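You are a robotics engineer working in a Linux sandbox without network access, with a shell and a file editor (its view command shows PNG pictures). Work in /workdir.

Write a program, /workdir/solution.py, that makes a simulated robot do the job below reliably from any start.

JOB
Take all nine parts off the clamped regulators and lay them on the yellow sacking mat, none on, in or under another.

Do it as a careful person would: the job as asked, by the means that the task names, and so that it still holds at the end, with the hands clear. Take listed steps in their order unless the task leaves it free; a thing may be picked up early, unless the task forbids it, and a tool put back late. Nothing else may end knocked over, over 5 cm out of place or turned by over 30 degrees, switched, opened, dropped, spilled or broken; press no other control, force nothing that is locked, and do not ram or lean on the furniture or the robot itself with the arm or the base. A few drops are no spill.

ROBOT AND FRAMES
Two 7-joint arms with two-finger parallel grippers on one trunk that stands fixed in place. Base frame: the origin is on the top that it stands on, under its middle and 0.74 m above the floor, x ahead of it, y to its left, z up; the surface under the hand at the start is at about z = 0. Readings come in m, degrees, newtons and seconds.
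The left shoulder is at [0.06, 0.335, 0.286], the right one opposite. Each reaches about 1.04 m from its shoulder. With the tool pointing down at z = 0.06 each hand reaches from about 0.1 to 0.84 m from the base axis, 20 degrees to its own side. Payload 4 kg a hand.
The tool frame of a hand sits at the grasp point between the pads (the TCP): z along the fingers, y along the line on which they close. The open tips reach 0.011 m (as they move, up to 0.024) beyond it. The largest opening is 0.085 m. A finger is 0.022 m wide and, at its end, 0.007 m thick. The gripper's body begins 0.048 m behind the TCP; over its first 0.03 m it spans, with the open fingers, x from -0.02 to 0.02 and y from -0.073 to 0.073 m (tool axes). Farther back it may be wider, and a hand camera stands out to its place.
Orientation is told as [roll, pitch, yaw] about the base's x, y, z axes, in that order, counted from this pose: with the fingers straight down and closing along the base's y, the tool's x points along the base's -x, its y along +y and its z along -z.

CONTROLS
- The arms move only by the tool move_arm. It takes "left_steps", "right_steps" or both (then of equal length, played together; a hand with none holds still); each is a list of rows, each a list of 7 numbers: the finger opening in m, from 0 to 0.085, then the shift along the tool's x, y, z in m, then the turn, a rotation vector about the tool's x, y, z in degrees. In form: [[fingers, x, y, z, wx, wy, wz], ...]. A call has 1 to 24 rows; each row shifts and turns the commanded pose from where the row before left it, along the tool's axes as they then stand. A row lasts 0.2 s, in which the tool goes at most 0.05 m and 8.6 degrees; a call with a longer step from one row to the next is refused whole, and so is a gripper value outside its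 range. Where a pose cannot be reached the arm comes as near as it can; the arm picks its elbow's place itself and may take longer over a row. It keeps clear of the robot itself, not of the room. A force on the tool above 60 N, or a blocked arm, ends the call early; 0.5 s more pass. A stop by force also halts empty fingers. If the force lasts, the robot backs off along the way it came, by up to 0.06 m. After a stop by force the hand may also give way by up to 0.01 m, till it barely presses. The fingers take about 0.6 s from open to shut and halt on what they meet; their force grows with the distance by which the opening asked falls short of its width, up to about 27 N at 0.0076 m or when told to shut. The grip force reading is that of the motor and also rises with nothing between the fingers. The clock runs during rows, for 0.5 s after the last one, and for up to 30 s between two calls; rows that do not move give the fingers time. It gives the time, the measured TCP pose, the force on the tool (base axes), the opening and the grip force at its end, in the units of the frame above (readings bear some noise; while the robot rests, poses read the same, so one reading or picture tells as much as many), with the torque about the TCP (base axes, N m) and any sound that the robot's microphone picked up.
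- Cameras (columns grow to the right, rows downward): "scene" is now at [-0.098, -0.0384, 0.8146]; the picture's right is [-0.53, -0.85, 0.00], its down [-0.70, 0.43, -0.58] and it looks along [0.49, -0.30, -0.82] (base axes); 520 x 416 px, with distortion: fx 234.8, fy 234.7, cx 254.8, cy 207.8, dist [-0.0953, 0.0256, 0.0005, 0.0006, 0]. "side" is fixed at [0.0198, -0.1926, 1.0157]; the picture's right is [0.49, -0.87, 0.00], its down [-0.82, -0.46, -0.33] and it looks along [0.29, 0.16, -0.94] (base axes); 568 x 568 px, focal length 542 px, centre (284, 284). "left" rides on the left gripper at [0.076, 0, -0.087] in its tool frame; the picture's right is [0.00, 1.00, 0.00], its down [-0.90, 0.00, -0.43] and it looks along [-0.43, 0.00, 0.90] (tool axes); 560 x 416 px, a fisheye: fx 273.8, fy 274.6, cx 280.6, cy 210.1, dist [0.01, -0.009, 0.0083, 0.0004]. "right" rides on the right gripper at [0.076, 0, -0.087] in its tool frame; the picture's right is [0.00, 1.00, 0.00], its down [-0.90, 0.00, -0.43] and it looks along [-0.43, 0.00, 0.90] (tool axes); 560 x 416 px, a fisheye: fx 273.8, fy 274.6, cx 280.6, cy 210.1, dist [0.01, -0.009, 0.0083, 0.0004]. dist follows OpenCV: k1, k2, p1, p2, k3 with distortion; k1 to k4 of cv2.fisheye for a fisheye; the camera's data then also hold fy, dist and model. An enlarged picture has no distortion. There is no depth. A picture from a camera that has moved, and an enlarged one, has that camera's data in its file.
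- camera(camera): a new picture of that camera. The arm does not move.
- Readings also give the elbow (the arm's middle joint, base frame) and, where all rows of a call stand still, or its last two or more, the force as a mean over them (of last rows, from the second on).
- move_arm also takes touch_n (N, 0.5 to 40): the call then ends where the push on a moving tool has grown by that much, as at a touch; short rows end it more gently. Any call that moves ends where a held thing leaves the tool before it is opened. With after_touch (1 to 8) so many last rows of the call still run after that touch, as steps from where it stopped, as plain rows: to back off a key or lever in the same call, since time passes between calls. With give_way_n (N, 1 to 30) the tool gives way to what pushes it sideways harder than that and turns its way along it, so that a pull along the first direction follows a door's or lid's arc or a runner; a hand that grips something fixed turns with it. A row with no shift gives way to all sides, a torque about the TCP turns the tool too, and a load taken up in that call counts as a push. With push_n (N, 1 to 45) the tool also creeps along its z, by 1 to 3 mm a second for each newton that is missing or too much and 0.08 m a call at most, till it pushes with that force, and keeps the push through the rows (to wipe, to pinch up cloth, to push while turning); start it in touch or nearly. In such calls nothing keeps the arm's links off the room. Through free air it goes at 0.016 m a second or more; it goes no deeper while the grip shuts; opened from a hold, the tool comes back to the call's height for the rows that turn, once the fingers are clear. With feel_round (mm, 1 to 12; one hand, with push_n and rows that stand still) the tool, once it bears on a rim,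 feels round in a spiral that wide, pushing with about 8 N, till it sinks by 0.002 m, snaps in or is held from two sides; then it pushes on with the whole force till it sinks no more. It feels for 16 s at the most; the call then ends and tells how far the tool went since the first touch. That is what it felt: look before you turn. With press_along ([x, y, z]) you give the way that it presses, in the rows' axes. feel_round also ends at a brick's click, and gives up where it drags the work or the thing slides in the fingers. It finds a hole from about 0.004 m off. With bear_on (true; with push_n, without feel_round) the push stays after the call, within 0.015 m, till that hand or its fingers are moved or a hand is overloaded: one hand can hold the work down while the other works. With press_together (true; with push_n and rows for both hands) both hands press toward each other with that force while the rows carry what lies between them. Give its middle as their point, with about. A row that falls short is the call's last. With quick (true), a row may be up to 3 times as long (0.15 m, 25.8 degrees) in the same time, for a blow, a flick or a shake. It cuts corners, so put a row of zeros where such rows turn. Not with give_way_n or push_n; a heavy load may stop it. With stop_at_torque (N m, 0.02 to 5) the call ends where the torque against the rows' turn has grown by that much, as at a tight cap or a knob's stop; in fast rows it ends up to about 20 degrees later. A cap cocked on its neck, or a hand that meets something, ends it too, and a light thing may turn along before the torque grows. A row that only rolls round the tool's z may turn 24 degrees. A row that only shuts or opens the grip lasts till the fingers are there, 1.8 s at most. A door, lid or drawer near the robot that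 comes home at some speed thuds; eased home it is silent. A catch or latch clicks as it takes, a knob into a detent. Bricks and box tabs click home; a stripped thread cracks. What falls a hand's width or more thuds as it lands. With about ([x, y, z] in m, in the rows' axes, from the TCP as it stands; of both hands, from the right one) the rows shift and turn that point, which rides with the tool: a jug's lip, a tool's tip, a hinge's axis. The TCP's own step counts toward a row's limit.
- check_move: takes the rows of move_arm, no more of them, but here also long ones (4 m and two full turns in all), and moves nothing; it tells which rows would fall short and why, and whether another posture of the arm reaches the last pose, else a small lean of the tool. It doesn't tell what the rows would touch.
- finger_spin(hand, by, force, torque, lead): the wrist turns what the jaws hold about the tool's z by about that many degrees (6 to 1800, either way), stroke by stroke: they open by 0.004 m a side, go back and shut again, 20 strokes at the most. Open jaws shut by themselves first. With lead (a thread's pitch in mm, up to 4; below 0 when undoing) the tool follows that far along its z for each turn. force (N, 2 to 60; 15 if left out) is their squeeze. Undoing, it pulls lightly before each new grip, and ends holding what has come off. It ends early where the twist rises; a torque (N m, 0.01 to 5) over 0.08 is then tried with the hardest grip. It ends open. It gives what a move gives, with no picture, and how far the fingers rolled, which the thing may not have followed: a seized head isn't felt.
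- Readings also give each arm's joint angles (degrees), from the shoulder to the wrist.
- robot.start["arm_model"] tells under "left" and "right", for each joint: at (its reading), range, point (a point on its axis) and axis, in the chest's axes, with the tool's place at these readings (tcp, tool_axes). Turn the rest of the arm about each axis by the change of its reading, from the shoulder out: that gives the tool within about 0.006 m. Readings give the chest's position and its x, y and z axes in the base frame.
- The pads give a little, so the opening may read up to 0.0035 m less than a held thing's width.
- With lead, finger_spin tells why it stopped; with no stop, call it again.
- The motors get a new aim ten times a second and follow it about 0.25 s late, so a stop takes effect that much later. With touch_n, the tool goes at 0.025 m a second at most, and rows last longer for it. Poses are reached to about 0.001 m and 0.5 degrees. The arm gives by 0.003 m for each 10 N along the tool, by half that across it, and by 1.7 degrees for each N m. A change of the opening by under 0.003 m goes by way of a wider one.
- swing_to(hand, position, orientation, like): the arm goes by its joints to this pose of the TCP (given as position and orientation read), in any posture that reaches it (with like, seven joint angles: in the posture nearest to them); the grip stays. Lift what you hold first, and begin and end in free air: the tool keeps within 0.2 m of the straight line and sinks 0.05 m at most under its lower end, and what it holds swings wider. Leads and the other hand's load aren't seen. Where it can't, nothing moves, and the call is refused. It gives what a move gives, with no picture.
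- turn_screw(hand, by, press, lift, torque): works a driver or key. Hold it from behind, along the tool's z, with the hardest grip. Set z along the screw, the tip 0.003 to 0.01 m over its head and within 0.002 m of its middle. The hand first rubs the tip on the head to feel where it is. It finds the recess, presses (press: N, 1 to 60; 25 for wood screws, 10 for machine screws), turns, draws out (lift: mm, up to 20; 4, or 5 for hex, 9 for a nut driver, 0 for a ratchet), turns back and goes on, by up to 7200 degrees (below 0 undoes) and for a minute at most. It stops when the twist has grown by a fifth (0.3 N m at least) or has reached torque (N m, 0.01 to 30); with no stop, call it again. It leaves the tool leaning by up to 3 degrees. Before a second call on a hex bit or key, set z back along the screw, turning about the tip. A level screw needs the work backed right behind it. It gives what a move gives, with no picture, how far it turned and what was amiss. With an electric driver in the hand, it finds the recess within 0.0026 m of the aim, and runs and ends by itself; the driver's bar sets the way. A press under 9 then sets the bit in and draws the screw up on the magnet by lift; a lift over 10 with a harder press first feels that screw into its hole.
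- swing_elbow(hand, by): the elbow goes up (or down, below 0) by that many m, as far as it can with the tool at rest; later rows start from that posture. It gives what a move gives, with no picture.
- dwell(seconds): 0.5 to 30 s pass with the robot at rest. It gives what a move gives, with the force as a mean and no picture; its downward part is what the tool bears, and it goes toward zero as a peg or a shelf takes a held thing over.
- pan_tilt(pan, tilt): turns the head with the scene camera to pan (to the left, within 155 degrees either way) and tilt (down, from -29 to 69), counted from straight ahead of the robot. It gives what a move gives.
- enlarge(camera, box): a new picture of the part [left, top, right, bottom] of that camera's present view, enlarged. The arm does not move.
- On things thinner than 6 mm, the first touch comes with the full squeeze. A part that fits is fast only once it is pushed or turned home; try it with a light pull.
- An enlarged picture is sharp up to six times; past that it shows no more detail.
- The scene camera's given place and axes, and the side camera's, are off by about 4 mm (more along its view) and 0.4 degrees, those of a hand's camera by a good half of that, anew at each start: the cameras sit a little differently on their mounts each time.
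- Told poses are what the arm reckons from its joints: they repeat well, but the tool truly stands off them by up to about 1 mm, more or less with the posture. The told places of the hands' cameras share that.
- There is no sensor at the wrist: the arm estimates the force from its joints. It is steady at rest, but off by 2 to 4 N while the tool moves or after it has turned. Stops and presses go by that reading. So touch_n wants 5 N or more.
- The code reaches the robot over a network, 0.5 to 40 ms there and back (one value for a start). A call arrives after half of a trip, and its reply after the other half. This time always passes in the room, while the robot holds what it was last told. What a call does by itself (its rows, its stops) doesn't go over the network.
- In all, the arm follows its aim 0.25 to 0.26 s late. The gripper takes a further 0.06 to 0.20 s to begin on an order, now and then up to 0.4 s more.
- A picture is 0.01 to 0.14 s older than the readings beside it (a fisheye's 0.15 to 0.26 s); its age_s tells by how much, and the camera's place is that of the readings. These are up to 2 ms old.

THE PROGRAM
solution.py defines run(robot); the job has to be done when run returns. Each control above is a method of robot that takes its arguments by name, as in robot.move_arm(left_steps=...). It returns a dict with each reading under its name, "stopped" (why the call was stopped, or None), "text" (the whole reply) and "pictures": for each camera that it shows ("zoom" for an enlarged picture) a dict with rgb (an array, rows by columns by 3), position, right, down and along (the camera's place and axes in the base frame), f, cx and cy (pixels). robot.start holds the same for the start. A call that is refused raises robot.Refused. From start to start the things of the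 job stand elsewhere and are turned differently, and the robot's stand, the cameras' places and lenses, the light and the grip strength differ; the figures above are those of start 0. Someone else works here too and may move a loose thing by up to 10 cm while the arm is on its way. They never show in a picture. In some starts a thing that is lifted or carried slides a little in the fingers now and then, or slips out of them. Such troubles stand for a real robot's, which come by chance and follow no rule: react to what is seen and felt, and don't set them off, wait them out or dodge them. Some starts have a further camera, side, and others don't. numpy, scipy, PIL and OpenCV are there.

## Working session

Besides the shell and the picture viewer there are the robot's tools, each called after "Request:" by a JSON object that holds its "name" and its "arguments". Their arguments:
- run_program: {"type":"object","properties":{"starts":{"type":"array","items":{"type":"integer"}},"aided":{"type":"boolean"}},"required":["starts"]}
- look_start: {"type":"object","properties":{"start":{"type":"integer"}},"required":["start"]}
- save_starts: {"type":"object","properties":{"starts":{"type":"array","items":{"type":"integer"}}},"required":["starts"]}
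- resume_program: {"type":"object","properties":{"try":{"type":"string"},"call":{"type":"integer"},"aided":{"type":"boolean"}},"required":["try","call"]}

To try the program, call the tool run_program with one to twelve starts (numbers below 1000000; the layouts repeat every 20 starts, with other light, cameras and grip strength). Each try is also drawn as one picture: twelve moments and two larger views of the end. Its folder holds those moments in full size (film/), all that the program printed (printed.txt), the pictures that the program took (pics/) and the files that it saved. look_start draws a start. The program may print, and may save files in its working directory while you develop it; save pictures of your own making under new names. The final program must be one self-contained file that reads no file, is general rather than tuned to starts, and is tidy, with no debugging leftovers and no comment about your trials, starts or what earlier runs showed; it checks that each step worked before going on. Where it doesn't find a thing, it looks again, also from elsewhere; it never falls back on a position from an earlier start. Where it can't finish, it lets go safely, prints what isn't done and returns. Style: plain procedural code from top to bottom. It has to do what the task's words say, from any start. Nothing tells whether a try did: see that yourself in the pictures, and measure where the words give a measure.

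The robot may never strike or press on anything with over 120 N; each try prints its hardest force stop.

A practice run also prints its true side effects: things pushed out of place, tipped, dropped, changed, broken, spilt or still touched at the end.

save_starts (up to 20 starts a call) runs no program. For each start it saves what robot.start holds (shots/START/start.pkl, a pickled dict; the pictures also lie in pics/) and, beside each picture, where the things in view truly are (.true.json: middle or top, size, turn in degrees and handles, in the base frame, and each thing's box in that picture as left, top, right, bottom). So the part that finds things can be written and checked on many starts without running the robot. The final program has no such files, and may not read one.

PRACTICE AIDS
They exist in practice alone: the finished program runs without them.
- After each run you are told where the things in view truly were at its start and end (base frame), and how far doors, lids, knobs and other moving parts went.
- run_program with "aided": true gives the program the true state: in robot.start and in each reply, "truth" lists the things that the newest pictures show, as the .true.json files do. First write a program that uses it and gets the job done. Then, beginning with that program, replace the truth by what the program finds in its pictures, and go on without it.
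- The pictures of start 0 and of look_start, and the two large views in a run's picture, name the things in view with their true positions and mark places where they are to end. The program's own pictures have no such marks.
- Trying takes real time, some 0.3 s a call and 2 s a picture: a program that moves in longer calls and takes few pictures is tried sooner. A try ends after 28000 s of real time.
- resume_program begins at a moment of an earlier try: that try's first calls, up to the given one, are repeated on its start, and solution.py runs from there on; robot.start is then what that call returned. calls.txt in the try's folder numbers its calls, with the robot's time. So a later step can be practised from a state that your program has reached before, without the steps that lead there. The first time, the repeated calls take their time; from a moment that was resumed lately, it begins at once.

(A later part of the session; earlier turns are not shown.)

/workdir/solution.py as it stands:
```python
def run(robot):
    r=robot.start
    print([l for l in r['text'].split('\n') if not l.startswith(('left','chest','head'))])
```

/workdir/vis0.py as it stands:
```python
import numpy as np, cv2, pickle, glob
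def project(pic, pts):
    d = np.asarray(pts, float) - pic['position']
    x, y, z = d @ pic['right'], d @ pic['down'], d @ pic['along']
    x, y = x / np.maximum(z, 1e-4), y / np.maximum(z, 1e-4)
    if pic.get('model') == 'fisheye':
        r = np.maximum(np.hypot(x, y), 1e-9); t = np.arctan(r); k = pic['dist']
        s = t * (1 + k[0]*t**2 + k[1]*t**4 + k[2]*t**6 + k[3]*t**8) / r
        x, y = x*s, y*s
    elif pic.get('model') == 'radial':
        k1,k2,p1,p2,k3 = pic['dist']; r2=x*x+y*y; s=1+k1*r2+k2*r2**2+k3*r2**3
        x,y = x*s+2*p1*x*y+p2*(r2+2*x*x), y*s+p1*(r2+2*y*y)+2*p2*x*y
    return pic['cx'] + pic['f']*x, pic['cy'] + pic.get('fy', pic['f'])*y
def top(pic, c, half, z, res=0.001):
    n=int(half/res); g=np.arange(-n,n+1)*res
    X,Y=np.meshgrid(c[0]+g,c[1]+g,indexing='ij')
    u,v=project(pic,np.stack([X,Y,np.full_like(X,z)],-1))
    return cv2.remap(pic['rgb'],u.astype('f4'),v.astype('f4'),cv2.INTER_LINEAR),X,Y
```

View /workdir/tmp/a.png

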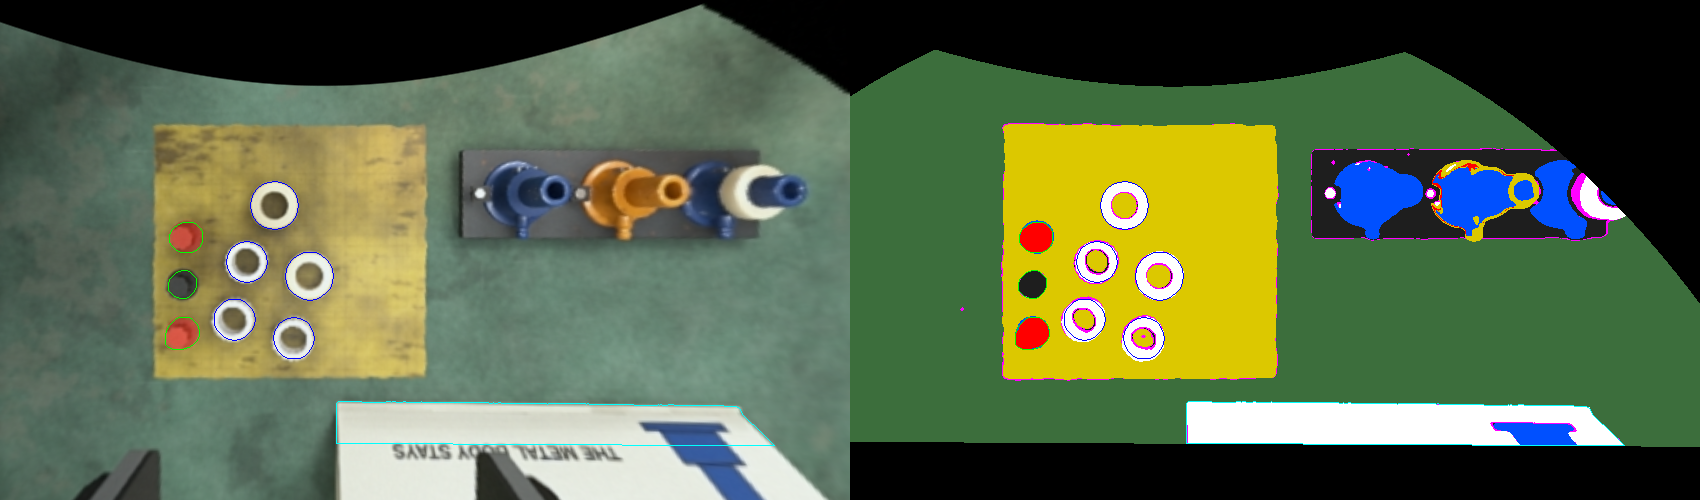

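```bash
cd /workdir && wc -l main.py harness.py && sed -n 1,330p main.py
```

```text
  729 main.py
   55 harness.py
  784 total
"""Strip the three clamped regulators and lay their nine plastic parts apart on the yellow mat.

The right arm does the work and its hand camera does the looking. Each picture is redrawn as a
map of the table, seen from straight above. Lengths are in metres, angles in degrees.
"""
import cv2
import numpy as np
from scipy.spatial.transform import Rotation

# The parts of a regulator in the order in which they come off: the width where they are gripped,
# their outer radius, and the heights of their bottom, their top and the gripping fingertips.
PARTS = [
    {"name": "dust plug", "width": 0.022, "radius": 0.016, "bottom": 0.068, "top": 0.097,
     "tips": 0.085, "threaded": False},
    {"name": "lock ring", "width": 0.041, "radius": 0.0205, "bottom": 0.061, "top": 0.077,
     "tips": 0.063, "threaded": True},
    {"name": "neck collar", "width": 0.048, "radius": 0.024, "bottom": 0.046, "top": 0.060,
     "tips": 0.0475, "threaded": False},
]
REGULATORS = 3

DOWN = np.diag([-1.0, 1.0, -1.0])            # tool axes with the fingers straight down
SHOULDER = np.array([0.06, -0.335, 0.286])
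WRIST = 0.31                                 # from the wrist joint to the TCP
CAMERA_ARM = 0.076                           # from the tool's axis to its camera
WIDE = 0.085                                 # the largest opening
WORK_YAW = -30                               # keeps the last joint off its stop over the mat
HIGH = 0.30                                  # a TCP height that clears all on the table
LOOKOUTS = [(0.26, -0.07), (0.26, 0.2), (0.26, -0.3), (0.15, 0.1), (0.15, -0.15),
            (0.36, -0.3), (0.36, 0.0), (0.36, 0.25)]

CELL = 0.001
GRID = np.stack(np.meshgrid(np.arange(-0.05, 0.75, CELL), np.arange(-0.65, 0.55, CELL),
                            indexing="ij"), -1)
LYING = 0.015                                # the height at which loose parts are mapped


# ---------------------------------------------------------------- moving

def tool_axes(yaw, lean=0):
    """The axes of a downward tool that leans about the line on which its fingers close."""
    return Rotation.from_euler("yz", [lean, yaw], degrees=True).as_matrix() @ DOWN


def pose(job, hand="right"):
    turn = Rotation.from_euler("xyz", job["now"][hand + "_orientation"], degrees=True)
    return np.array(job["now"][hand + "_position"]), turn.as_matrix() @ DOWN


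def tip_reach(opening):
    """How far the fingertips, which swing on an arc, stand beyond the TCP."""
    return np.sqrt(0.0575 ** 2 - (opening / 2 - 0.0057) ** 2) - 0.033


def bearing(place):
    return np.degrees(np.arctan2(place[1] - SHOULDER[1], place[0] - SHOULDER[0]))


def outer_limit(job):
    """The least y for the wrist: room for the arm is only certain as far out as the mat."""
    return SHOULDER[1] if job["mat"] is None else job["mat"][:, 1].min() - 0.03


def reachable(job, tips, axes):
    """Whether the arm can bring its fingertips to these points, and a hand's width above."""
    wrist = tips - (WRIST + 0.022) * axes[:, 2]
    return ((np.linalg.norm(wrist - SHOULDER, axis=-1) > 0.255)
            & (np.linalg.norm(wrist + [0, 0, 0.11] - SHOULDER, axis=-1) < 0.715)
            & (wrist[..., 1] > outer_limit(job)))


def wrist_bearing(job):
    here, facing = pose(job)
    return bearing(here - WRIST * facing[:, 2])


def raise_elbow(job):
    """Bring an elbow that has swung outward, toward the wall, back over the arm."""
    angle = np.radians(wrist_bearing(job))
    outward = np.array([np.sin(angle), -np.cos(angle), 0])
    if (job["now"]["right_elbow"] - SHOULDER) @ outward > 0.02:
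        job["now"] = job["robot"].swing_elbow(hand="right", by=0.1)


def unwind_shoulder(job):
    """In free air, turn the first joint back to where the arm points if it has wound away."""
    angle, now = wrist_bearing(job), job["now"]
    if abs(now["right_joint angles"][0] - angle) > 45:
        last = min(180 - angle + now["right_orientation"][2], 170)
        job["now"] = job["robot"].swing_to(
            hand="right", position=now["right_position"], orientation=now["right_orientation"],
            like=[float(joint) for joint in (angle, 10, 0, 95, 0, 75, last)])


def move(job, position, axes, opening, step=0.04, hand="right", **options):
    """Go straight to a pose. True if the hand got there."""
    here, facing = pose(job, hand)
    shift = np.asarray(position) - here
    length = np.linalg.norm(shift)
    turn = Rotation.from_matrix(facing.T @ axes).as_rotvec()
    count = 1 + int(max(length / step, np.degrees(np.linalg.norm(turn)) / 8))
    rows = []
    for _ in range(count):
        row = [opening, *(facing.T @ shift / count), *np.degrees(turn / count)]
        rows.append([float(value) for value in row])
        facing = facing @ Rotation.from_rotvec(turn / count).as_matrix()
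    for stage in np.array_split(rows, 1 + int(max(length / 0.25, (count - 1) / 24))):
        if hand == "right" and length > 0.05 and not options:
            raise_elbow(job)
        job["now"] = job["robot"].move_arm(**{hand + "_steps": stage.tolist()}, **options)
        if job["now"]["stopped"]:
            return False
    return np.linalg.norm(pose(job, hand)[0] - position) < 0.006


def set_fingers(job, opening):
    job["now"] = job["robot"].move_arm(right_steps=[[float(opening), 0, 0, 0, 0, 0, 0]])


def overhead(job, place, axes):
    """The TCP position high above a place, or as near to it as the arm stands with ease."""
    behind = WRIST * axes[:2, 2]
    out = np.array([place[0] - behind[0], max(place[1] - behind[1], outer_limit(job))])
    out -= SHOULDER[:2]
    span = np.linalg.norm(out)
    return np.append(SHOULDER[:2] + out * np.clip(span, 0.31, 0.6) / span + behind, HIGH)


def travel(job, position, axes, opening=WIDE):
    """Take the empty hand up, over everything on the table, and down to a pose."""
    here, facing = pose(job)
    as_it_is = min(job["now"]["right_opening"], WIDE)
    legs = [([*here[:2], max(here[2], 0.14)], facing, as_it_is),
            (overhead(job, here, facing), facing, opening),
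            (overhead(job, position, axes), axes, opening),
            (position, axes, opening)]
    for goal, goal_axes, fingers in legs:
        for attempt in range(3):
            here, facing = pose(job)
            if np.linalg.norm(here - goal) < 0.005 and np.abs(facing - goal_axes).max() < 0.04:
                break
            if attempt == 2:
                raise RuntimeError(f"the hand did not get to {np.round(goal, 3)}")
            move(job, goal, goal_axes, fingers)
            if job["now"]["stopped"] and "left the tool" not in job["now"]["stopped"]:
                raise RuntimeError(f"the arm met something on its way to {np.round(goal, 3)}")
            if pose(job)[0][2] > HIGH - 0.01:
                unwind_shoulder(job)


def park_left_arm(job):
    """Lift the left hand and turn the whole arm outward about its shoulder."""
    here, facing = pose(job, "left")
    out = here[:2] - SHOULDER[:2] * [1, -1]
    turn = Rotation.from_euler("z", np.radians(40) - np.arctan2(out[1], out[0])).as_matrix()
    height = max(here[2], HIGH + 0.03)
    parked = np.array([*(here[:2] - out), height]) + turn @ np.append(out, 0)
    if not (move(job, [*here[:2], height], facing, WIDE, hand="left")
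            and move(job, parked, turn @ facing, WIDE, hand="left")):
        print("The left arm did not get all the way to its resting place.")


# ---------------------------------------------------------------- maps

def cells(points):
    """The rows and columns of the map at these points."""
    index = np.round((np.asarray(points)[..., :2] - GRID[0, 0]) / CELL).astype(int)
    index = np.clip(index, 0, np.array(GRID.shape[:2]) - 1)
    return index[..., 0], index[..., 1]


def hull_mask(points):
    rows, columns = cells(points)
    hull = cv2.convexHull(np.column_stack([columns, rows]).astype(np.int32))
    return cv2.fillConvexPoly(np.zeros(GRID.shape[:2], np.uint8), hull, 1) > 0


def outline(mask):
    return cv2.convexHull(GRID[mask].astype(np.float32))[:, 0].astype(float)


def circle(centre, radius):
    angles = np.linspace(0, 2 * np.pi, 24, endpoint=False)
    return centre + radius * np.column_stack([np.cos(angles), np.sin(angles)])


def distance(mask):
    """How far each cell is from the mask."""
    return np.minimum(cv2.distanceTransform((~mask).astype(np.uint8), cv2.DIST_L2, 5) * CELL, 1)


def cores(mask, radius):
    """The mask without all that is thinner than a disc of this radius."""
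    return distance(distance(~mask) > radius) <= radius


def blobs(mask, least_area):
    count, labels, stats, _ = cv2.connectedComponentsWithStats(mask.astype(np.uint8))
    return [labels == k for k in range(1, count)
            if stats[k, cv2.CC_STAT_AREA] * CELL ** 2 >= least_area]


def band_mean(image, inner, outer):
    """The mean of the image between two radii about each cell."""
    span = np.arange(-int(outer / CELL), int(outer / CELL) + 1) * CELL
    radius = np.hypot(*np.meshgrid(span, span))
    band = ((radius >= inner) & (radius <= outer)).astype(np.float32)
    return cv2.filter2D(image.astype(np.float32), -1, band / band.sum())


def peak(score):
    """The place and the value of the highest score."""
    best = np.unravel_index(np.argmax(score), score.shape)
    top = (score > score[best] - 0.03) & (np.abs(GRID - GRID[best]).max(-1) < 0.005)
    return GRID[top].mean(0), score[best]


# ---------------------------------------------------------------- seeing

def take_picture(job, place, yaw=None, height=HIGH):
    """A picture from above a place, with the colours relative to the green table."""
    axes = tool_axes(min(0, bearing(place) - 20) if yaw is None else yaw)
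    travel(job, [*overhead(job, place - CAMERA_ARM * axes[:2, 0], axes)[:2], height], axes)
    job["now"] = job["robot"].dwell(seconds=0.5)
    picture = dict(job["robot"].camera(camera="right")["pictures"]["right"])
    picture["position"] = picture["position"] - np.append(job["camera_error"], 0)
    rgb = cv2.GaussianBlur(picture["rgb"].astype(np.float32), (0, 0), 0.6) + 2
    clear = rgb[:int(picture["cy"]) + 30]
    red, green, blue = np.moveaxis(clear, -1, 0)
    table = (green > 1.08 * red) & (green > 0.95 * blue) & (blue > 0.6 * green) & (green > 30)
    picture["rgb"] = rgb / np.median(clear[table if table.mean() > 0.05 else green > 0], 0)
    return picture


def colour_map(picture, height):
    """Masks of the colours that the fisheye picture shows in the level plane at this height."""
    rays = np.dstack([GRID, np.full(GRID.shape[:2], height)]) - picture["position"]
    right, down, along = (rays @ picture[axis] for axis in ("right", "down", "along"))
    aside = np.hypot(right, down) + 1e-9
    angle = np.arctan2(aside, along)
    scale = angle * np.polyval([*picture["dist"][::-1], 1], angle ** 2) / aside
    column = (picture["cx"] + picture["f"] * scale * right).astype(np.float32)
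    row = (picture["cy"] + picture["fy"] * scale * down).astype(np.float32)
    seen = (row > 0) & (down < 0.12 * along) & (angle < np.radians(55))  # the fingers hide the rest
    rgb = cv2.remap(picture["rgb"], column, row, cv2.INTER_LINEAR, borderMode=cv2.BORDER_REPLICATE)
    redness = np.log(rgb[..., 0] / rgb[..., 1])
    blueness = np.log(rgb[..., 2] / rgb[..., 1])
    light = np.log(rgb.mean(-1))
    muted = (redness < 0.5) & (blueness > -0.13) & (blueness < 0.3)
    grey = muted & ((redness + blueness > 0.14) | (light > 0.75))
    masks = {
        "seen": seen,
        "table": muted & ~grey,
        "yellow": (np.abs(redness - 0.35) < 0.2) & (blueness <= -0.13),
        "red": (redness > 0.5) & (blueness > -0.35),
        "metal": ((redness > 0.55) & (blueness <= -0.35)) | (blueness > 0.3),
        "white": grey & (light > 0.35),
        "black": muted & (redness + blueness > 0.19) & (light < 0.05),
    }
    masks = {name: mask & seen for name, mask in masks.items()}
    masks["pale"] = np.log(rgb.min(-1))
    return masks


def find_mat(picture):
    """The outline of the mat, or None."""
    patches = blobs(cores(colour_map(picture, 0)["yellow"], 0.003), 0.02)
    return outline(max(patches, key=np.sum)) if patches else None


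def find_stacks(picture):
    """The rough places of white things that stand on a painted metal body."""
    colours = colour_map(picture, 0.065)
    by_metal = distance(cores(colours["metal"], 0.0015)) < 0.008
    places = []
    for blob in blobs(cores(colours["white"], 0.0015), 0.0004):
        centre, radius = cv2.minEnclosingCircle(outline(blob).astype(np.float32))
        if 0.018 < radius < 0.045 and (blob & by_metal).any():
            places.append(np.array(centre))
    return places


def centre_stack(picture, guess):
    """The axis of the regulator near a guess, from its plug within the white ring, or None."""
    pale = colour_map(picture, 0.08)["pale"]
    contrast = band_mean(pale, 0.0163, 0.02) - band_mean(pale, 0.011, 0.0157)
    place, score = peak(np.where(hull_mask(circle(guess, 0.025)), contrast, -1))
    return place if score > 0.3 else None


def survey(job):
    """Find the mat and the regulators, and how far off its given place the camera sits."""
    places = []
    for lookout in LOOKOUTS:
        picture = take_picture(job, lookout)
        if job["mat"] is None:
            job["mat"] = find_mat(picture)
        for guess in find_stacks(picture):
            if all(np.linalg.norm(guess - place) > 0.05 for place in places):
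                place = centre_stack(take_picture(job, guess), guess)
                if place is not None:
                    places.append(place)
        if job["mat"] is not None and len(places) >= REGULATORS:
            break
    else:
        raise RuntimeError("the mat or a regulator was not found")

    # In the mean of two close views from opposite yaws, the error of the camera's mount cancels.
    middle = min(places, key=lambda place: np.linalg.norm(place - np.mean(places, 0)))
    seen = [centre_stack(take_picture(job, middle, yaw, 0.16), middle) for yaw in (0, -175)]
    if seen[0] is not None and seen[1] is not None:
        job["camera_error"] = middle - np.mean(seen, 0)
    places = [place - job["camera_error"] for place in places]

    mat = find_mat(take_picture(job, mat_lookout(job)))
    if mat is not None:
        job["mat"] = mat
    places.sort(key=lambda place: np.linalg.norm(place - job["mat"].mean(0)))
    job["regulators"] = [{"place": place, "parts": list(PARTS)} for place in places]


def mat_lookout(job):
    return (job["mat"].min(0) + job["mat"].max(0)) / 2 + [-0.045, 0.03]


def row_frame(job):
    """The middle of the row of regulators, the way along it to the mat, and the way outward."""
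    first, last = job["regulators"][0]["place"], job["regulators"][-1]["place"]
    along = (first - last) / np.linalg.norm(first - last)
    return (first + last) / 2, along, np.array([along[1], -along[0]]) * np.sign(along[1])
```

```bash
cd /workdir && sed -n 330,800p main.py
```

```text
    return (first + last) / 2, along, np.array([along[1], -along[0]]) * np.sign(along[1])


def fixture(job):
    """The plate, the bodies and the parts still on them, as prisms: outline, bottom, top, kind."""
    middle, along, outward = row_frame(job)
    corners = np.array([[1, 1], [1, -1], [-1, -1], [-1, 1]])
    frame = np.array([along, outward])
    prisms = [(middle + corners * [0.151, 0.046] @ frame, 0, 0.011, "metal"),
              (middle + corners * [0.146, 0.008] @ frame, 0, 0.026, "metal")]
    for regulator in job["regulators"]:
        place = regulator["place"]
        prisms += [(circle(place, 0.033), 0, 0.021, "metal"),
                   (place + (corners * [0.006, 0.023] + [0, 0.023]) @ frame, 0, 0.035, "metal"),
                   (circle(place, 0.023), 0, 0.046, "metal"),
                   (circle(place, 0.013), 0, 0.08, "metal")]
        prisms += [(circle(place, part["radius"]), part["bottom"], part["top"], "plastic")
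                   for part in regulator["parts"]]
    return prisms


def covered(picture, prisms):
    """The cells of the map of loose parts that these prisms take up in the picture."""
    eye = picture["position"]
    mask = np.zeros(GRID.shape[:2], bool)
    for shape, bottom, top, _ in prisms:
        mask |= hull_mask(np.vstack([eye[:2] + (shape - eye[:2]) * (eye[2] - LYING) / (eye[2] - z)
                                     for z in (bottom, top)]))
    return distance(mask) < 0.004


def loose_part(shape, height, plug):
    centre, radius = cv2.minEnclosingCircle(shape.astype(np.float32))
    return {"outline": shape, "centre": np.array(centre), "radius": radius, "height": height,
            "plug": plug}


def read_table(job, picture):
    """The loose parts in a picture, and a mask of the bulky things, such as the chart."""
    colours = colour_map(picture, LYING)
    prisms = fixture(job)
    on_fixture = covered(picture, prisms)
    mounted = covered(picture, [prism for prism in prisms if prism[3] == "plastic"])
    other = ~colours["table"] & ~colours["yellow"] & ~on_fixture
    large = cores(distance(distance(other) > 0.003) > 0.003, 0.03)
    bulky = cores(other, 0.002) & colours["seen"] & (distance(large) < 0.02)

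    parts = []
    for mask in (colours["red"] & ~mounted, colours["black"] & ~on_fixture):
        for blob in blobs(band_mean(mask & ~large, 0, 0.005) > 0.5, 0.0003):
            parts.append(loose_part(outline(distance(blob) <= CELL), 0.032, True))

    # Rings and collars that lie flat show as white bands round a hole.
    white = colours["white"] & ~mounted
    score = (band_mean(white, 0.015, 0.0195) - band_mean(white, 0, 0.011)
             - 0.5 * band_mean(white, 0.027, 0.031))
    score[large] = 0
    wide = band_mean(white, 0.0215, 0.0235)
    while score.max() > 0.6:
        centre, _ = peak(score)
        radius = PARTS[2 if wide[cells(centre)] > 0.65 else 1]["radius"]
        parts.append(loose_part(circle(centre, radius), 0.017, False))
        taken = hull_mask(circle(centre, radius + 0.005))
        score[taken] = 0
        white &= ~taken

    # What white is left belongs to ones that are tilted, on edge or partly covered.
    for blob in blobs(cores(white, 0.002), 0.0004):
        part = loose_part(outline(blob), 0.045, False)
        if 0.016 < part["radius"] < 0.035 and not (blob & large).any():
            parts.append(part)
    for part in parts:
        bulky &= ~hull_mask(circle(part["centre"], part["radius"] + 0.004))
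    return {"parts": parts, "bulky": bulky}


def look(job, place):
    return read_table(job, take_picture(job, place))


# ---------------------------------------------------------------- finding room

def height_map(job, bulky, parts):
    beyond = GRID[..., 1] < outer_limit(job) - 0.13
    heights = np.where(bulky | beyond, HIGH, 0).astype(np.float32)
    for shape, _, top, _ in fixture(job):
        heights = np.maximum(heights, np.float32(top) * hull_mask(shape))
    ground = heights.copy()
    for part in parts:
        top = min(ground[cells(part["centre"])], 0.03) + part["height"]
        heights = np.maximum(heights, np.float32(top) * hull_mask(part["outline"]))
    return heights


def widened(heights, margin):
    size = 2 * int(round(margin / CELL)) + 1
    return cv2.dilate(heights, cv2.getStructuringElement(cv2.MORPH_ELLIPSE, (size, size)))


def hand_points(width, opening):
    """Points on the hand, in tool axes from the fingertips, as it shuts from an opening."""
    gap, half = width / 2, opening / 2
    layers = [(0.0, -0.011, 0.011, gap, half + 0.008),      # distance back, x from, x to, y from, y to
              (0.02, -0.011, 0.011, gap, half + 0.013),
              (0.035, -0.015, 0.015, gap, half + 0.028),
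              (0.055, -0.02, 0.02, 0, half + 0.035),
              (0.09, -0.04, 0.1, 0, 0.025)]
    points = [(x, y, -back) for back in (0.1, 0.15, 0.2, 0.25, 0.3) for x, y in circle(0, 0.048)]
    for back, x0, x1, y0, y1 in layers:
        spacing = 0.004 if back < 0.03 else 0.008
        for x in np.linspace(x0, x1, 2 + int((x1 - x0) / spacing)):
            for y in np.linspace(y0, y1, 2 + int((y1 - y0) / spacing)):
                points += [(x, y, -back), (x, -y, -back)]
    return np.array(points)


def lowest(heights, places, points):
    """How low the fingertips can go at these places before one of the points meets something."""
    under = heights[cells(np.asarray(places)[..., None, :] + points[:, :2])]
    return (under - points[:, 2]).max(-1)


def free_slots(job, view, radius, width, level_axes):
    """Up to three free places on the mat with the tool's axes there, the farthest first.

    Where room is short, the hand tilts a little, which lets it come nearer to the shoulder.
    """
    spots = GRID[::4, ::4][distance(~hull_mask(job["mat"]))[::4, ::4] > radius + 0.022]
    spots = spots[spots[:, 1] > SHOULDER[1] - 0.07]
    _, along, outward = row_frame(job)
    spots = spots[np.argsort(-spots @ (along + 0.3 * outward))]
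    heights = height_map(job, view["bulky"], view["parts"])
    room = distance(heights > 0)[cells(spots)] - radius
    slots = []
    for gap, tilt in ((0.015, 0), (0.015, 10), (0.008, 10)):
        axes = Rotation.from_euler("y", tilt, degrees=True).as_matrix() @ level_axes
        hand = hand_points(width, width + 0.012) @ axes.T
        clear = lowest(widened(heights, gap / 3), spots, hand) < 0.001 - hand[:, 2].min()
        near = reachable(job, np.column_stack([spots, np.zeros(len(spots))]), axes)
        for spot in spots[clear & near & (room > gap)]:
            if all(np.linalg.norm(spot - slot) > 0.05 for slot, _ in slots):
                slots.append((spot, axes))
            if len(slots) == 3:
                return slots
    return slots


def plan_grasp(heights, part):
    """The yaw, lean, width, opening and fingertip position that reach lowest round a part."""
    tight, roomy = widened(heights, 0.002), widened(heights, 0.006)
    best, least = None, np.inf
    for yaw in range(-165, min(16, int(bearing(part["centre"])) - 9), 15):
        closing = tool_axes(yaw)[:2, 1]
        across = (part["outline"] - part["centre"]) @ closing
        width = np.ptp(across)
        centre = part["centre"] + closing * (across.max() + across.min()) / 2
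        for spare in (0.022, 0.01):
            opening = min(width + spare, WIDE)
            points = hand_points(width, opening)
            for lean in (0, -10, 10, -20, 20, -30, 30):
                axes = tool_axes(yaw, lean)
                hand = points @ axes.T
                tips = np.append(centre, lowest(tight, centre, hand) + 0.002)
                cost = (tips[2] + 0.2 * min(lowest(roomy, centre, hand), 0.05) + 0.2 * width
                        - 0.15 * spare + 0.0001 * abs(lean) + 0.00001 * abs(yaw - WORK_YAW))
                if cost < least and tips[2] < 0.07 and reachable(job, tips, axes):
                    best, least = (yaw, lean, width, opening, tips), cost
    return best


def plan_route(job, heights, start, slot, load):
    """The lower of two ways to a slot, straight or by the lane beside the regulators.

    Returns the end of each leg with the height of the fingertips along it.
    """
    middle, along, outward = row_frame(job)
    lane = middle + 0.09 * outward
    entry = min((start - middle) @ along, 0.17)
    heights = widened(heights, 0.003)
    best, least = None, np.inf
    away = start + (slot - start) * 0.09 / max(np.linalg.norm(slot - start), 0.09)
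    for way in ([start, away, slot], [start, lane + entry * along, lane + 0.17 * along, slot]):
        legs, cost = [], 0
        for begin, end in zip(way, way[1:]):
            tips = min(lowest(heights, np.linspace(begin, end, 60), load).max() + 0.016, 0.135)
            legs.append(np.append(end, tips))
            cost += np.linalg.norm(end - begin) * tips ** 2
        if cost < least:
            best, least = legs, cost
    return best


# ---------------------------------------------------------------- handling

def holding(job):
    return job["now"]["right_opening"] > 0.008 and job["now"]["right_grasp_force"] > 5


def touch_down(job, axes):
    """Lower the hand until it, or what it holds, meets something."""
    here, _ = pose(job)
    floor = tip_reach(job["now"]["right_opening"]) * -axes[2, 2] - 0.004
    move(job, [*here[:2], floor], axes, 0, step=0.003, touch_n=6)


def release(job):
    set_fingers(job, min(job["now"]["right_opening"] + 0.012, WIDE))


def lay_on_mat(job, slots, heights, radius, drop):
    """Carry the held part low to a slot and set it down. False if it was lost on the way.

    The part has this radius and reaches this far below the fingertips.
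    """
    width = job["now"]["right_opening"]
    body = np.vstack([circle(0, radius), circle(0, radius / 2)])
    for slot, axes in slots:
        back = -tip_reach(width) * axes[:, 2]
        load = np.vstack([hand_points(width, width) @ axes.T,
                          np.column_stack([body, np.full(len(body), -drop)])])
        for end in plan_route(job, heights, (pose(job)[0] - back)[:2], slot, load):
            here, facing = pose(job)
            goal = end + back
            for position, turned, step in (([*here[:2], goal[2]], facing, 0.012),
                                           (goal, axes, 0.025)):
                if np.linalg.norm(pose(job)[0] - position) < 0.004:
                    continue
                arrived = move(job, position, turned, 0, step)
                if not holding(job):
                    return False
                if not arrived:
                    raise RuntimeError("the way to the mat was blocked")
        touch_down(job, axes)
        if not holding(job):
            return False
        if pose(job)[0][2] - back[2] < drop + 0.011:    # any higher, it rests on another part
            break
    release(job)
    return True


def grip_on_regulator(job, place, part):
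    """Shut the fingers at the level of a part. True if it is there."""
    position = np.append(place, part["tips"] + tip_reach(part["width"]))
    opening = part["width"] + 0.024
    for yaw in (WORK_YAW, WORK_YAW - 90):
        axes = tool_axes(yaw)
        travel(job, position + [0, 0, 0.045], axes, opening)
        if move(job, position, axes, opening, step=0.005, touch_n=8):
            set_fingers(job, 0)
            if job["now"]["right_opening"] > part["width"] - 0.006:
                return True
            set_fingers(job, opening)
            return False
    raise RuntimeError(f"something is in the way of a {part['name']}")


def loosen(job, part):
    """Unscrew or pull off the gripped part. True if it came free and is still held."""
    if part["threaded"]:
        for _ in range(5):
            job["now"] = job["robot"].finger_spin(hand="right", by=-1200, force=20, lead=-2)
            if holding(job):
                break
        else:
            return False
    here, facing = pose(job)
    free = move(job, here + [0, 0, 0.008], facing, 0, step=0.002) and holding(job)
    if free and part["threaded"]:
        free = move(job, here + [0, 0, 0.014], tool_axes(WORK_YAW), 0) and holding(job)
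    return free


def take_off(job, regulator, part, view):
    """Take a part off its regulator and lay it on the mat; again, if it falls back on."""
    slots = free_slots(job, view, part["radius"], part["width"], tool_axes(WORK_YAW))
    if not slots:
        raise RuntimeError("there is no room on the mat")
    for _ in range(4):
        if not grip_on_regulator(job, regulator["place"], part):
            break
        if not loosen(job, part):
            set_fingers(job, part["width"] + 0.024)
            continue
        regulator["parts"] = PARTS[PARTS.index(part) + 1:]
        heights = height_map(job, view["bulky"], view["parts"])
        if lay_on_mat(job, slots, heights, part["radius"], part["tips"] - part["bottom"]):
            break
        print(f"A {part['name']} slipped from the fingers.")
    else:
        return
    regulator["parts"] = PARTS[PARTS.index(part) + 1:]


def fetch(job, stray, mat_view):
    """Pick up a loose part, after a look from straight above, and lay it in a free slot."""
    view = look(job, stray["centre"])
    alike = [part for part in view["parts"] if part["plug"] == stray["plug"]
             and np.linalg.norm(part["centre"] - stray["centre"]) < 0.04]
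    if not alike:
        return
    part = min(alike, key=lambda part: np.linalg.norm(part["centre"] - stray["centre"]))
    others = [other for other in view["parts"] if other is not part]
    grasp = plan_grasp(height_map(job, view["bulky"], others), part)
    if grasp is None:
        return
    yaw, lean, width, opening, tips = grasp
    slots = free_slots(job, mat_view, part["radius"], width, tool_axes(min(yaw, WORK_YAW), lean))
    if not slots:
        return
    axes = tool_axes(yaw, lean)
    position = tips - tip_reach(width) * axes[:, 2]
    travel(job, [*position[:2], 0.135], axes, opening)
    if not move(job, position, axes, opening, step=0.005, touch_n=6):
        here, _ = pose(job)
        move(job, here + [0, 0, 0.003], axes, opening)
    set_fingers(job, 0)
    if holding(job):
        heights = height_map(job, view["bulky"] | mat_view["bulky"], others + mat_view["parts"])
        lay_on_mat(job, slots, heights, part["radius"], tips[2])


# ---------------------------------------------------------------- checking

def inset(job, part):
    """How far the whole part lies inside the edge of the mat."""
    edge = job["mat"].astype(np.float32)
    return cv2.pointPolygonTest(edge, tuple(part["centre"].tolist()), True) - part["radius"]


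def crowded(part, parts):
    return any(np.linalg.norm(part["centre"] - other["centre"])
               < part["radius"] + other["radius"] + 0.001 for other in parts if other is not part)


def search(job, tried):
    """A loose part that lies off the mat, or None."""
    for lookout in [row_frame(job)[0], *LOOKOUTS]:
        for part in look(job, lookout)["parts"]:
            tries = sum(np.linalg.norm(part["centre"] - place) < 0.02 for place in tried)
            if inset(job, part) < -part["radius"] and tries < 3:
                return part
    return None


def put_in_order(job):
    """Fetch parts until all that are off lie apart on the mat.

    Returns the last view of the mat and the number of parts that lie well in it.
    """
    expected = sum(len(PARTS) - len(regulator["parts"]) for regulator in job["regulators"])
    tried = []
    while True:
        view = look(job, mat_lookout(job))
        near = [part for part in view["parts"] if inset(job, part) > -2 * part["radius"]]
        amiss = [part for part in near if inset(job, part) < 0.009 or crowded(part, near)]
        laid = len(near) - len(amiss)
        if (laid >= expected and not amiss) or len(tried) >= 8:
            return view, laid
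        stray = amiss[len(tried) % len(amiss)] if amiss else search(job, tried)
        if stray is None:
            return view, laid
        tried.append(stray["centre"])
        fetch(job, stray, view)


def let_go(job):
    """Set down whatever is held and raise the hand."""
    try:
        if holding(job):
            touch_down(job, pose(job)[1])
            release(job)
        travel(job, overhead(job, *pose(job)), pose(job)[1])
    except (RuntimeError, job["robot"].Refused) as error:
        print(f"The hand could not be raised: {error}.")


def run(robot):
    job = {"robot": robot, "now": robot.start, "camera_error": np.zeros(2), "mat": None,
           "regulators": []}
    wanted, laid = REGULATORS * len(PARTS), 0
    try:
        park_left_arm(job)
        survey(job)
        view, laid = put_in_order(job)
        for part in PARTS:
            for regulator in job["regulators"]:
                if regulator["parts"][0] is part:
                    take_off(job, regulator, part, view)
                    view, laid = put_in_order(job)
    except (RuntimeError, robot.Refused) as error:
        print(f"Stopped: {error}.")
        let_go(job)
    for number, regulator in enumerate(job["regulators"], 1):
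        for part in regulator["parts"]:
            print(f"Not done: the {part['name']} is still on regulator {number}.")
    if laid >= wanted:
        print(f"Done: all {wanted} parts lie apart on the mat.")
    else:
        print(f"Not done: only {laid} of {wanted} parts were seen lying apart on the mat.")
```

```bash
cd /workdir && cat harness.py; cat off.py; cat show.py; ls; ls runs
```

```text
# ================= development harness (not part of the final program) =================
import pickle, sys, traceback
LOG = open('log.txt', 'w'); PICS = []; STAT = dict(elbow=0.0, calls=0, force=0.0)
def log(*a): print(*a, file=LOG, flush=True)
def brief(r):
    extra = [l for l in r['text'].split('\n') if not l.startswith(('time','left','right_','right joints','chest','head','stopped'))]
    return f"t{r['time']} p{r['right_position']} o{r['right_orientation']} F{r['right_wrist_force']} w{r['right_opening']} g{r['right_grasp_force']} E{r['right_elbow'][1]} J{[round(j) for j in r['right_joint angles']]} {(r['stopped'] or '')[:120]} {extra or ''}"
class Spy:
    def __init__(s, robot): s.r = robot; s.start = robot.start; s.Refused = robot.Refused; s.last = robot.start; s.truth = None
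    def __getattr__(s, name):
        def call(**kw):
            r = getattr(s.r, name)(**kw); STAT['calls'] += 1
            if 'leant' in r['text'] or 'out of reach' in r['text']: STAT['warn'] = STAT.get('warn', 0) + 1
            if name.startswith('swing'): STAT[name] = STAT.get(name, 0) + 1
            if 'right_position' in r:
                s.last = r; STAT['elbow'] = min(STAT['elbow'], r['right_elbow'][1])
                STAT['force'] = max(STAT['force'], float(np.linalg.norm(r['right_wrist_force'])))
                log('   ', STAT['calls'], name, {k: (len(v) if k.endswith('steps') else v) for k, v in kw.items() if k not in ('like','position','orientation','hand')}, brief(r))
            elif r.get('pictures'):
                s.truth = r.get('truth')
                PICS.append([STAT['calls'], list(r['pictures'].values())[0], r.get('truth'), None, None])
            return r
        return call
def short(v):
    if isinstance(v, np.ndarray): return np.round(v, 4).tolist() if v.size <= 3 else '[..]'
        if 'robot' in v: return 'job'
        return {k: short(x) for k, x in v.items() if k in ('name', 'place', 'centre', 'radius', 'plug', 'height') or (k == 'parts' and 'bulky' in v)}
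    if isinstance(v, (list, tuple)): return [short(x) for x in v]
    if isinstance(v, (float, np.floating)): return round(float(v), 4)
    return v
def trace(name):
    f = globals()[name]
    def g(*a, **k):
        if name in ('take_off', 'fetch', 'search', 'put_in_order'): log('>>', name, short(a[1:3]) if name == 'take_off' else short(a[1:2]))
        out = f(*a, **k)
        if name == 'take_picture':
            PICS[-1][3] = out['position']; PICS[-1][4] = [dict(place=g['place'], parts=list(g['parts'])) for g in a[0]['regulators']], a[0]['mat']
        elif name == 'survey': log('<< survey', short([g['place'] for g in a[0]['regulators']]), 'err', short(a[0]['camera_error']), short(a[0]['mat'].min(0)), short(a[0]['mat'].max(0)))
        elif name == 'put_in_order': log('<<', name, out[1])
        elif name == 'read_table': log('<<', name, [(short(p['centre']), round(p['radius'], 3), 'P' if p['plug'] else 'H' if p['height'] < 0.02 else 'odd') for p in out['parts']])
        else: log('<<', name, short(out))
        if name == 'fetch': STAT['fetch'] = STAT.get('fetch', 0) + 1
        if name == 'search': STAT['search'] = STAT.get('search', 0) + 1
        return out
    globals()[name] = g
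for _n in ('take_picture', 'centre_stack', 'survey', 'read_table', 'free_slots', 'plan_grasp', 'plan_route', 'lay_on_mat', 'grip_on_regulator', 'loosen', 'take_off', 'fetch', 'search', 'put_in_order'): trace(_n)
_run = run
def run(robot):
    spy = Spy(robot)
    try: _run(spy)
    finally:
        pickle.dump(PICS, open('pics.pkl', 'wb')); print(STAT, 'time', spy.last['time'])
# offline helpers
import pickle, numpy as np, cv2, importlib, sys, time
import main as M
def prep(pic, err=(0,0)):
    picture=dict(pic)
    rgb = cv2.GaussianBlur(picture["rgb"].astype(np.float32), (0, 0), 0.6) + 2
    clear = rgb[:int(picture["cy"]) + 30]
    red, green, blue = np.moveaxis(clear, -1, 0)
    table = (green > 1.08 * red) & (green > 0.95 * blue) & (blue > 0.6 * green) & (green > 30)
    picture["rgb"] = (rgb / np.median(clear[table if table.mean() > 0.05 else green > 0], 0))
    picture['raw']=pic['rgb']
    return picture
from vis0 import project
def ortho(pic,z=0.015):
    u,v=project(pic,np.dstack([M.GRID,np.full(M.GRID.shape[:2],z)]))
    return cv2.remap(pic['raw'],u.astype('f4'),v.astype('f4'),cv2.INTER_LINEAR)[...,::-1].copy()
def labels(pic,z=0.015):
    c=M.colour_map(pic,z); im=np.zeros(M.GRID.shape[:2]+(3,),np.uint8)
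    im[c['seen']]=(255,0,255)
    for k,col in dict(table=(60,110,60),yellow=(0,200,220),metal=(255,80,0),red=(0,0,255),black=(30,30,30),white=(255,255,255)).items(): im[c[k]]=col
    return im
def draw(im,view):
    cs,_=cv2.findContours(view['bulky'].astype('u1'),cv2.RETR_LIST,cv2.CHAIN_APPROX_NONE); cv2.drawContours(im,cs,-1,(255,255,0),1)
    for p in view['parts']:
        r,c=M.cells(p['outline']); cv2.polylines(im,[np.c_[c,r].astype('i4')],True,(0,255,0) if p['plug'] else ((255,0,0) if p['height']<0.02 else (0,0,255)),1)
    return im
# show.py run call... : ortho + labels of the pictures taken at these calls ("-1" = last)
from off import *
d=sys.argv[1]; P=pickle.load(open(f'runs/{d}/pics.pkl','rb')); ims=[]
box=None
args=sys.argv[2:]
if args and args[0].startswith('@'): box=[float(v) for v in args[0][1:].split(',')]; args=args[1:]
for c in args:
    c=int(c); e=P[c] if c<0 else min(P,key=lambda e:abs(e[0]-c))
    pic=prep(e[1]); pic['position']=e[3]; job={'regulators':e[4][0],'mat':e[4][1]}
    view=M.read_table(job,pic)
    print(e[0],[(p['centre'].round(3).tolist(),round(p['radius'],3),p['plug'],p['height']) for p in view['parts']])
    a,b=draw(ortho(pic),view),draw(labels(pic),view)
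    if box:
        r,cc=M.cells(np.array(box[:2])); h=int(box[2]*1000); sl=np.s_[max(r-h,0):r+h,max(cc-h,0):cc+h]
        ims.append(cv2.resize(np.vstack([a[sl],b[sl]]),(400,800),interpolation=cv2.INTER_CUBIC))
    else: ims.append(np.hstack([a[130:630,150:1000],b[130:630,150:1000]]))
cv2.imwrite('tmp/a.png',np.hstack(ims) if box else np.vstack(ims))
col.py
ev.py
exp1.py
exp2.py
exp3.py
exp4.py
exp5.py
fk.py
harness.py
lay.py
lib.py
lib2.py
main.py
mont.py
off.py
pics
pl.sh
runs
shots
show.py
solution.py
start0
t1.py
t2.py
t3.py
t4.py
tmp
view1.py
vis0.py
002_start0
003_start0
004_start0
005_start0
006_start1
006_start13
006_start17
006_start2
006_start3
006_start4
006_start5
006_start8
007_start0
007_start10
008_start0
008_start12
008_start16
008_start19
008_start4
008_start5
008_start7
008_start9
009_start4
010_start16
```

```bash
cd /workdir && cat main.py harness.py > solution.py && python -c "import ast;ast.parse(open('solution.py').read())" && echo ok
```

```text
ok
```

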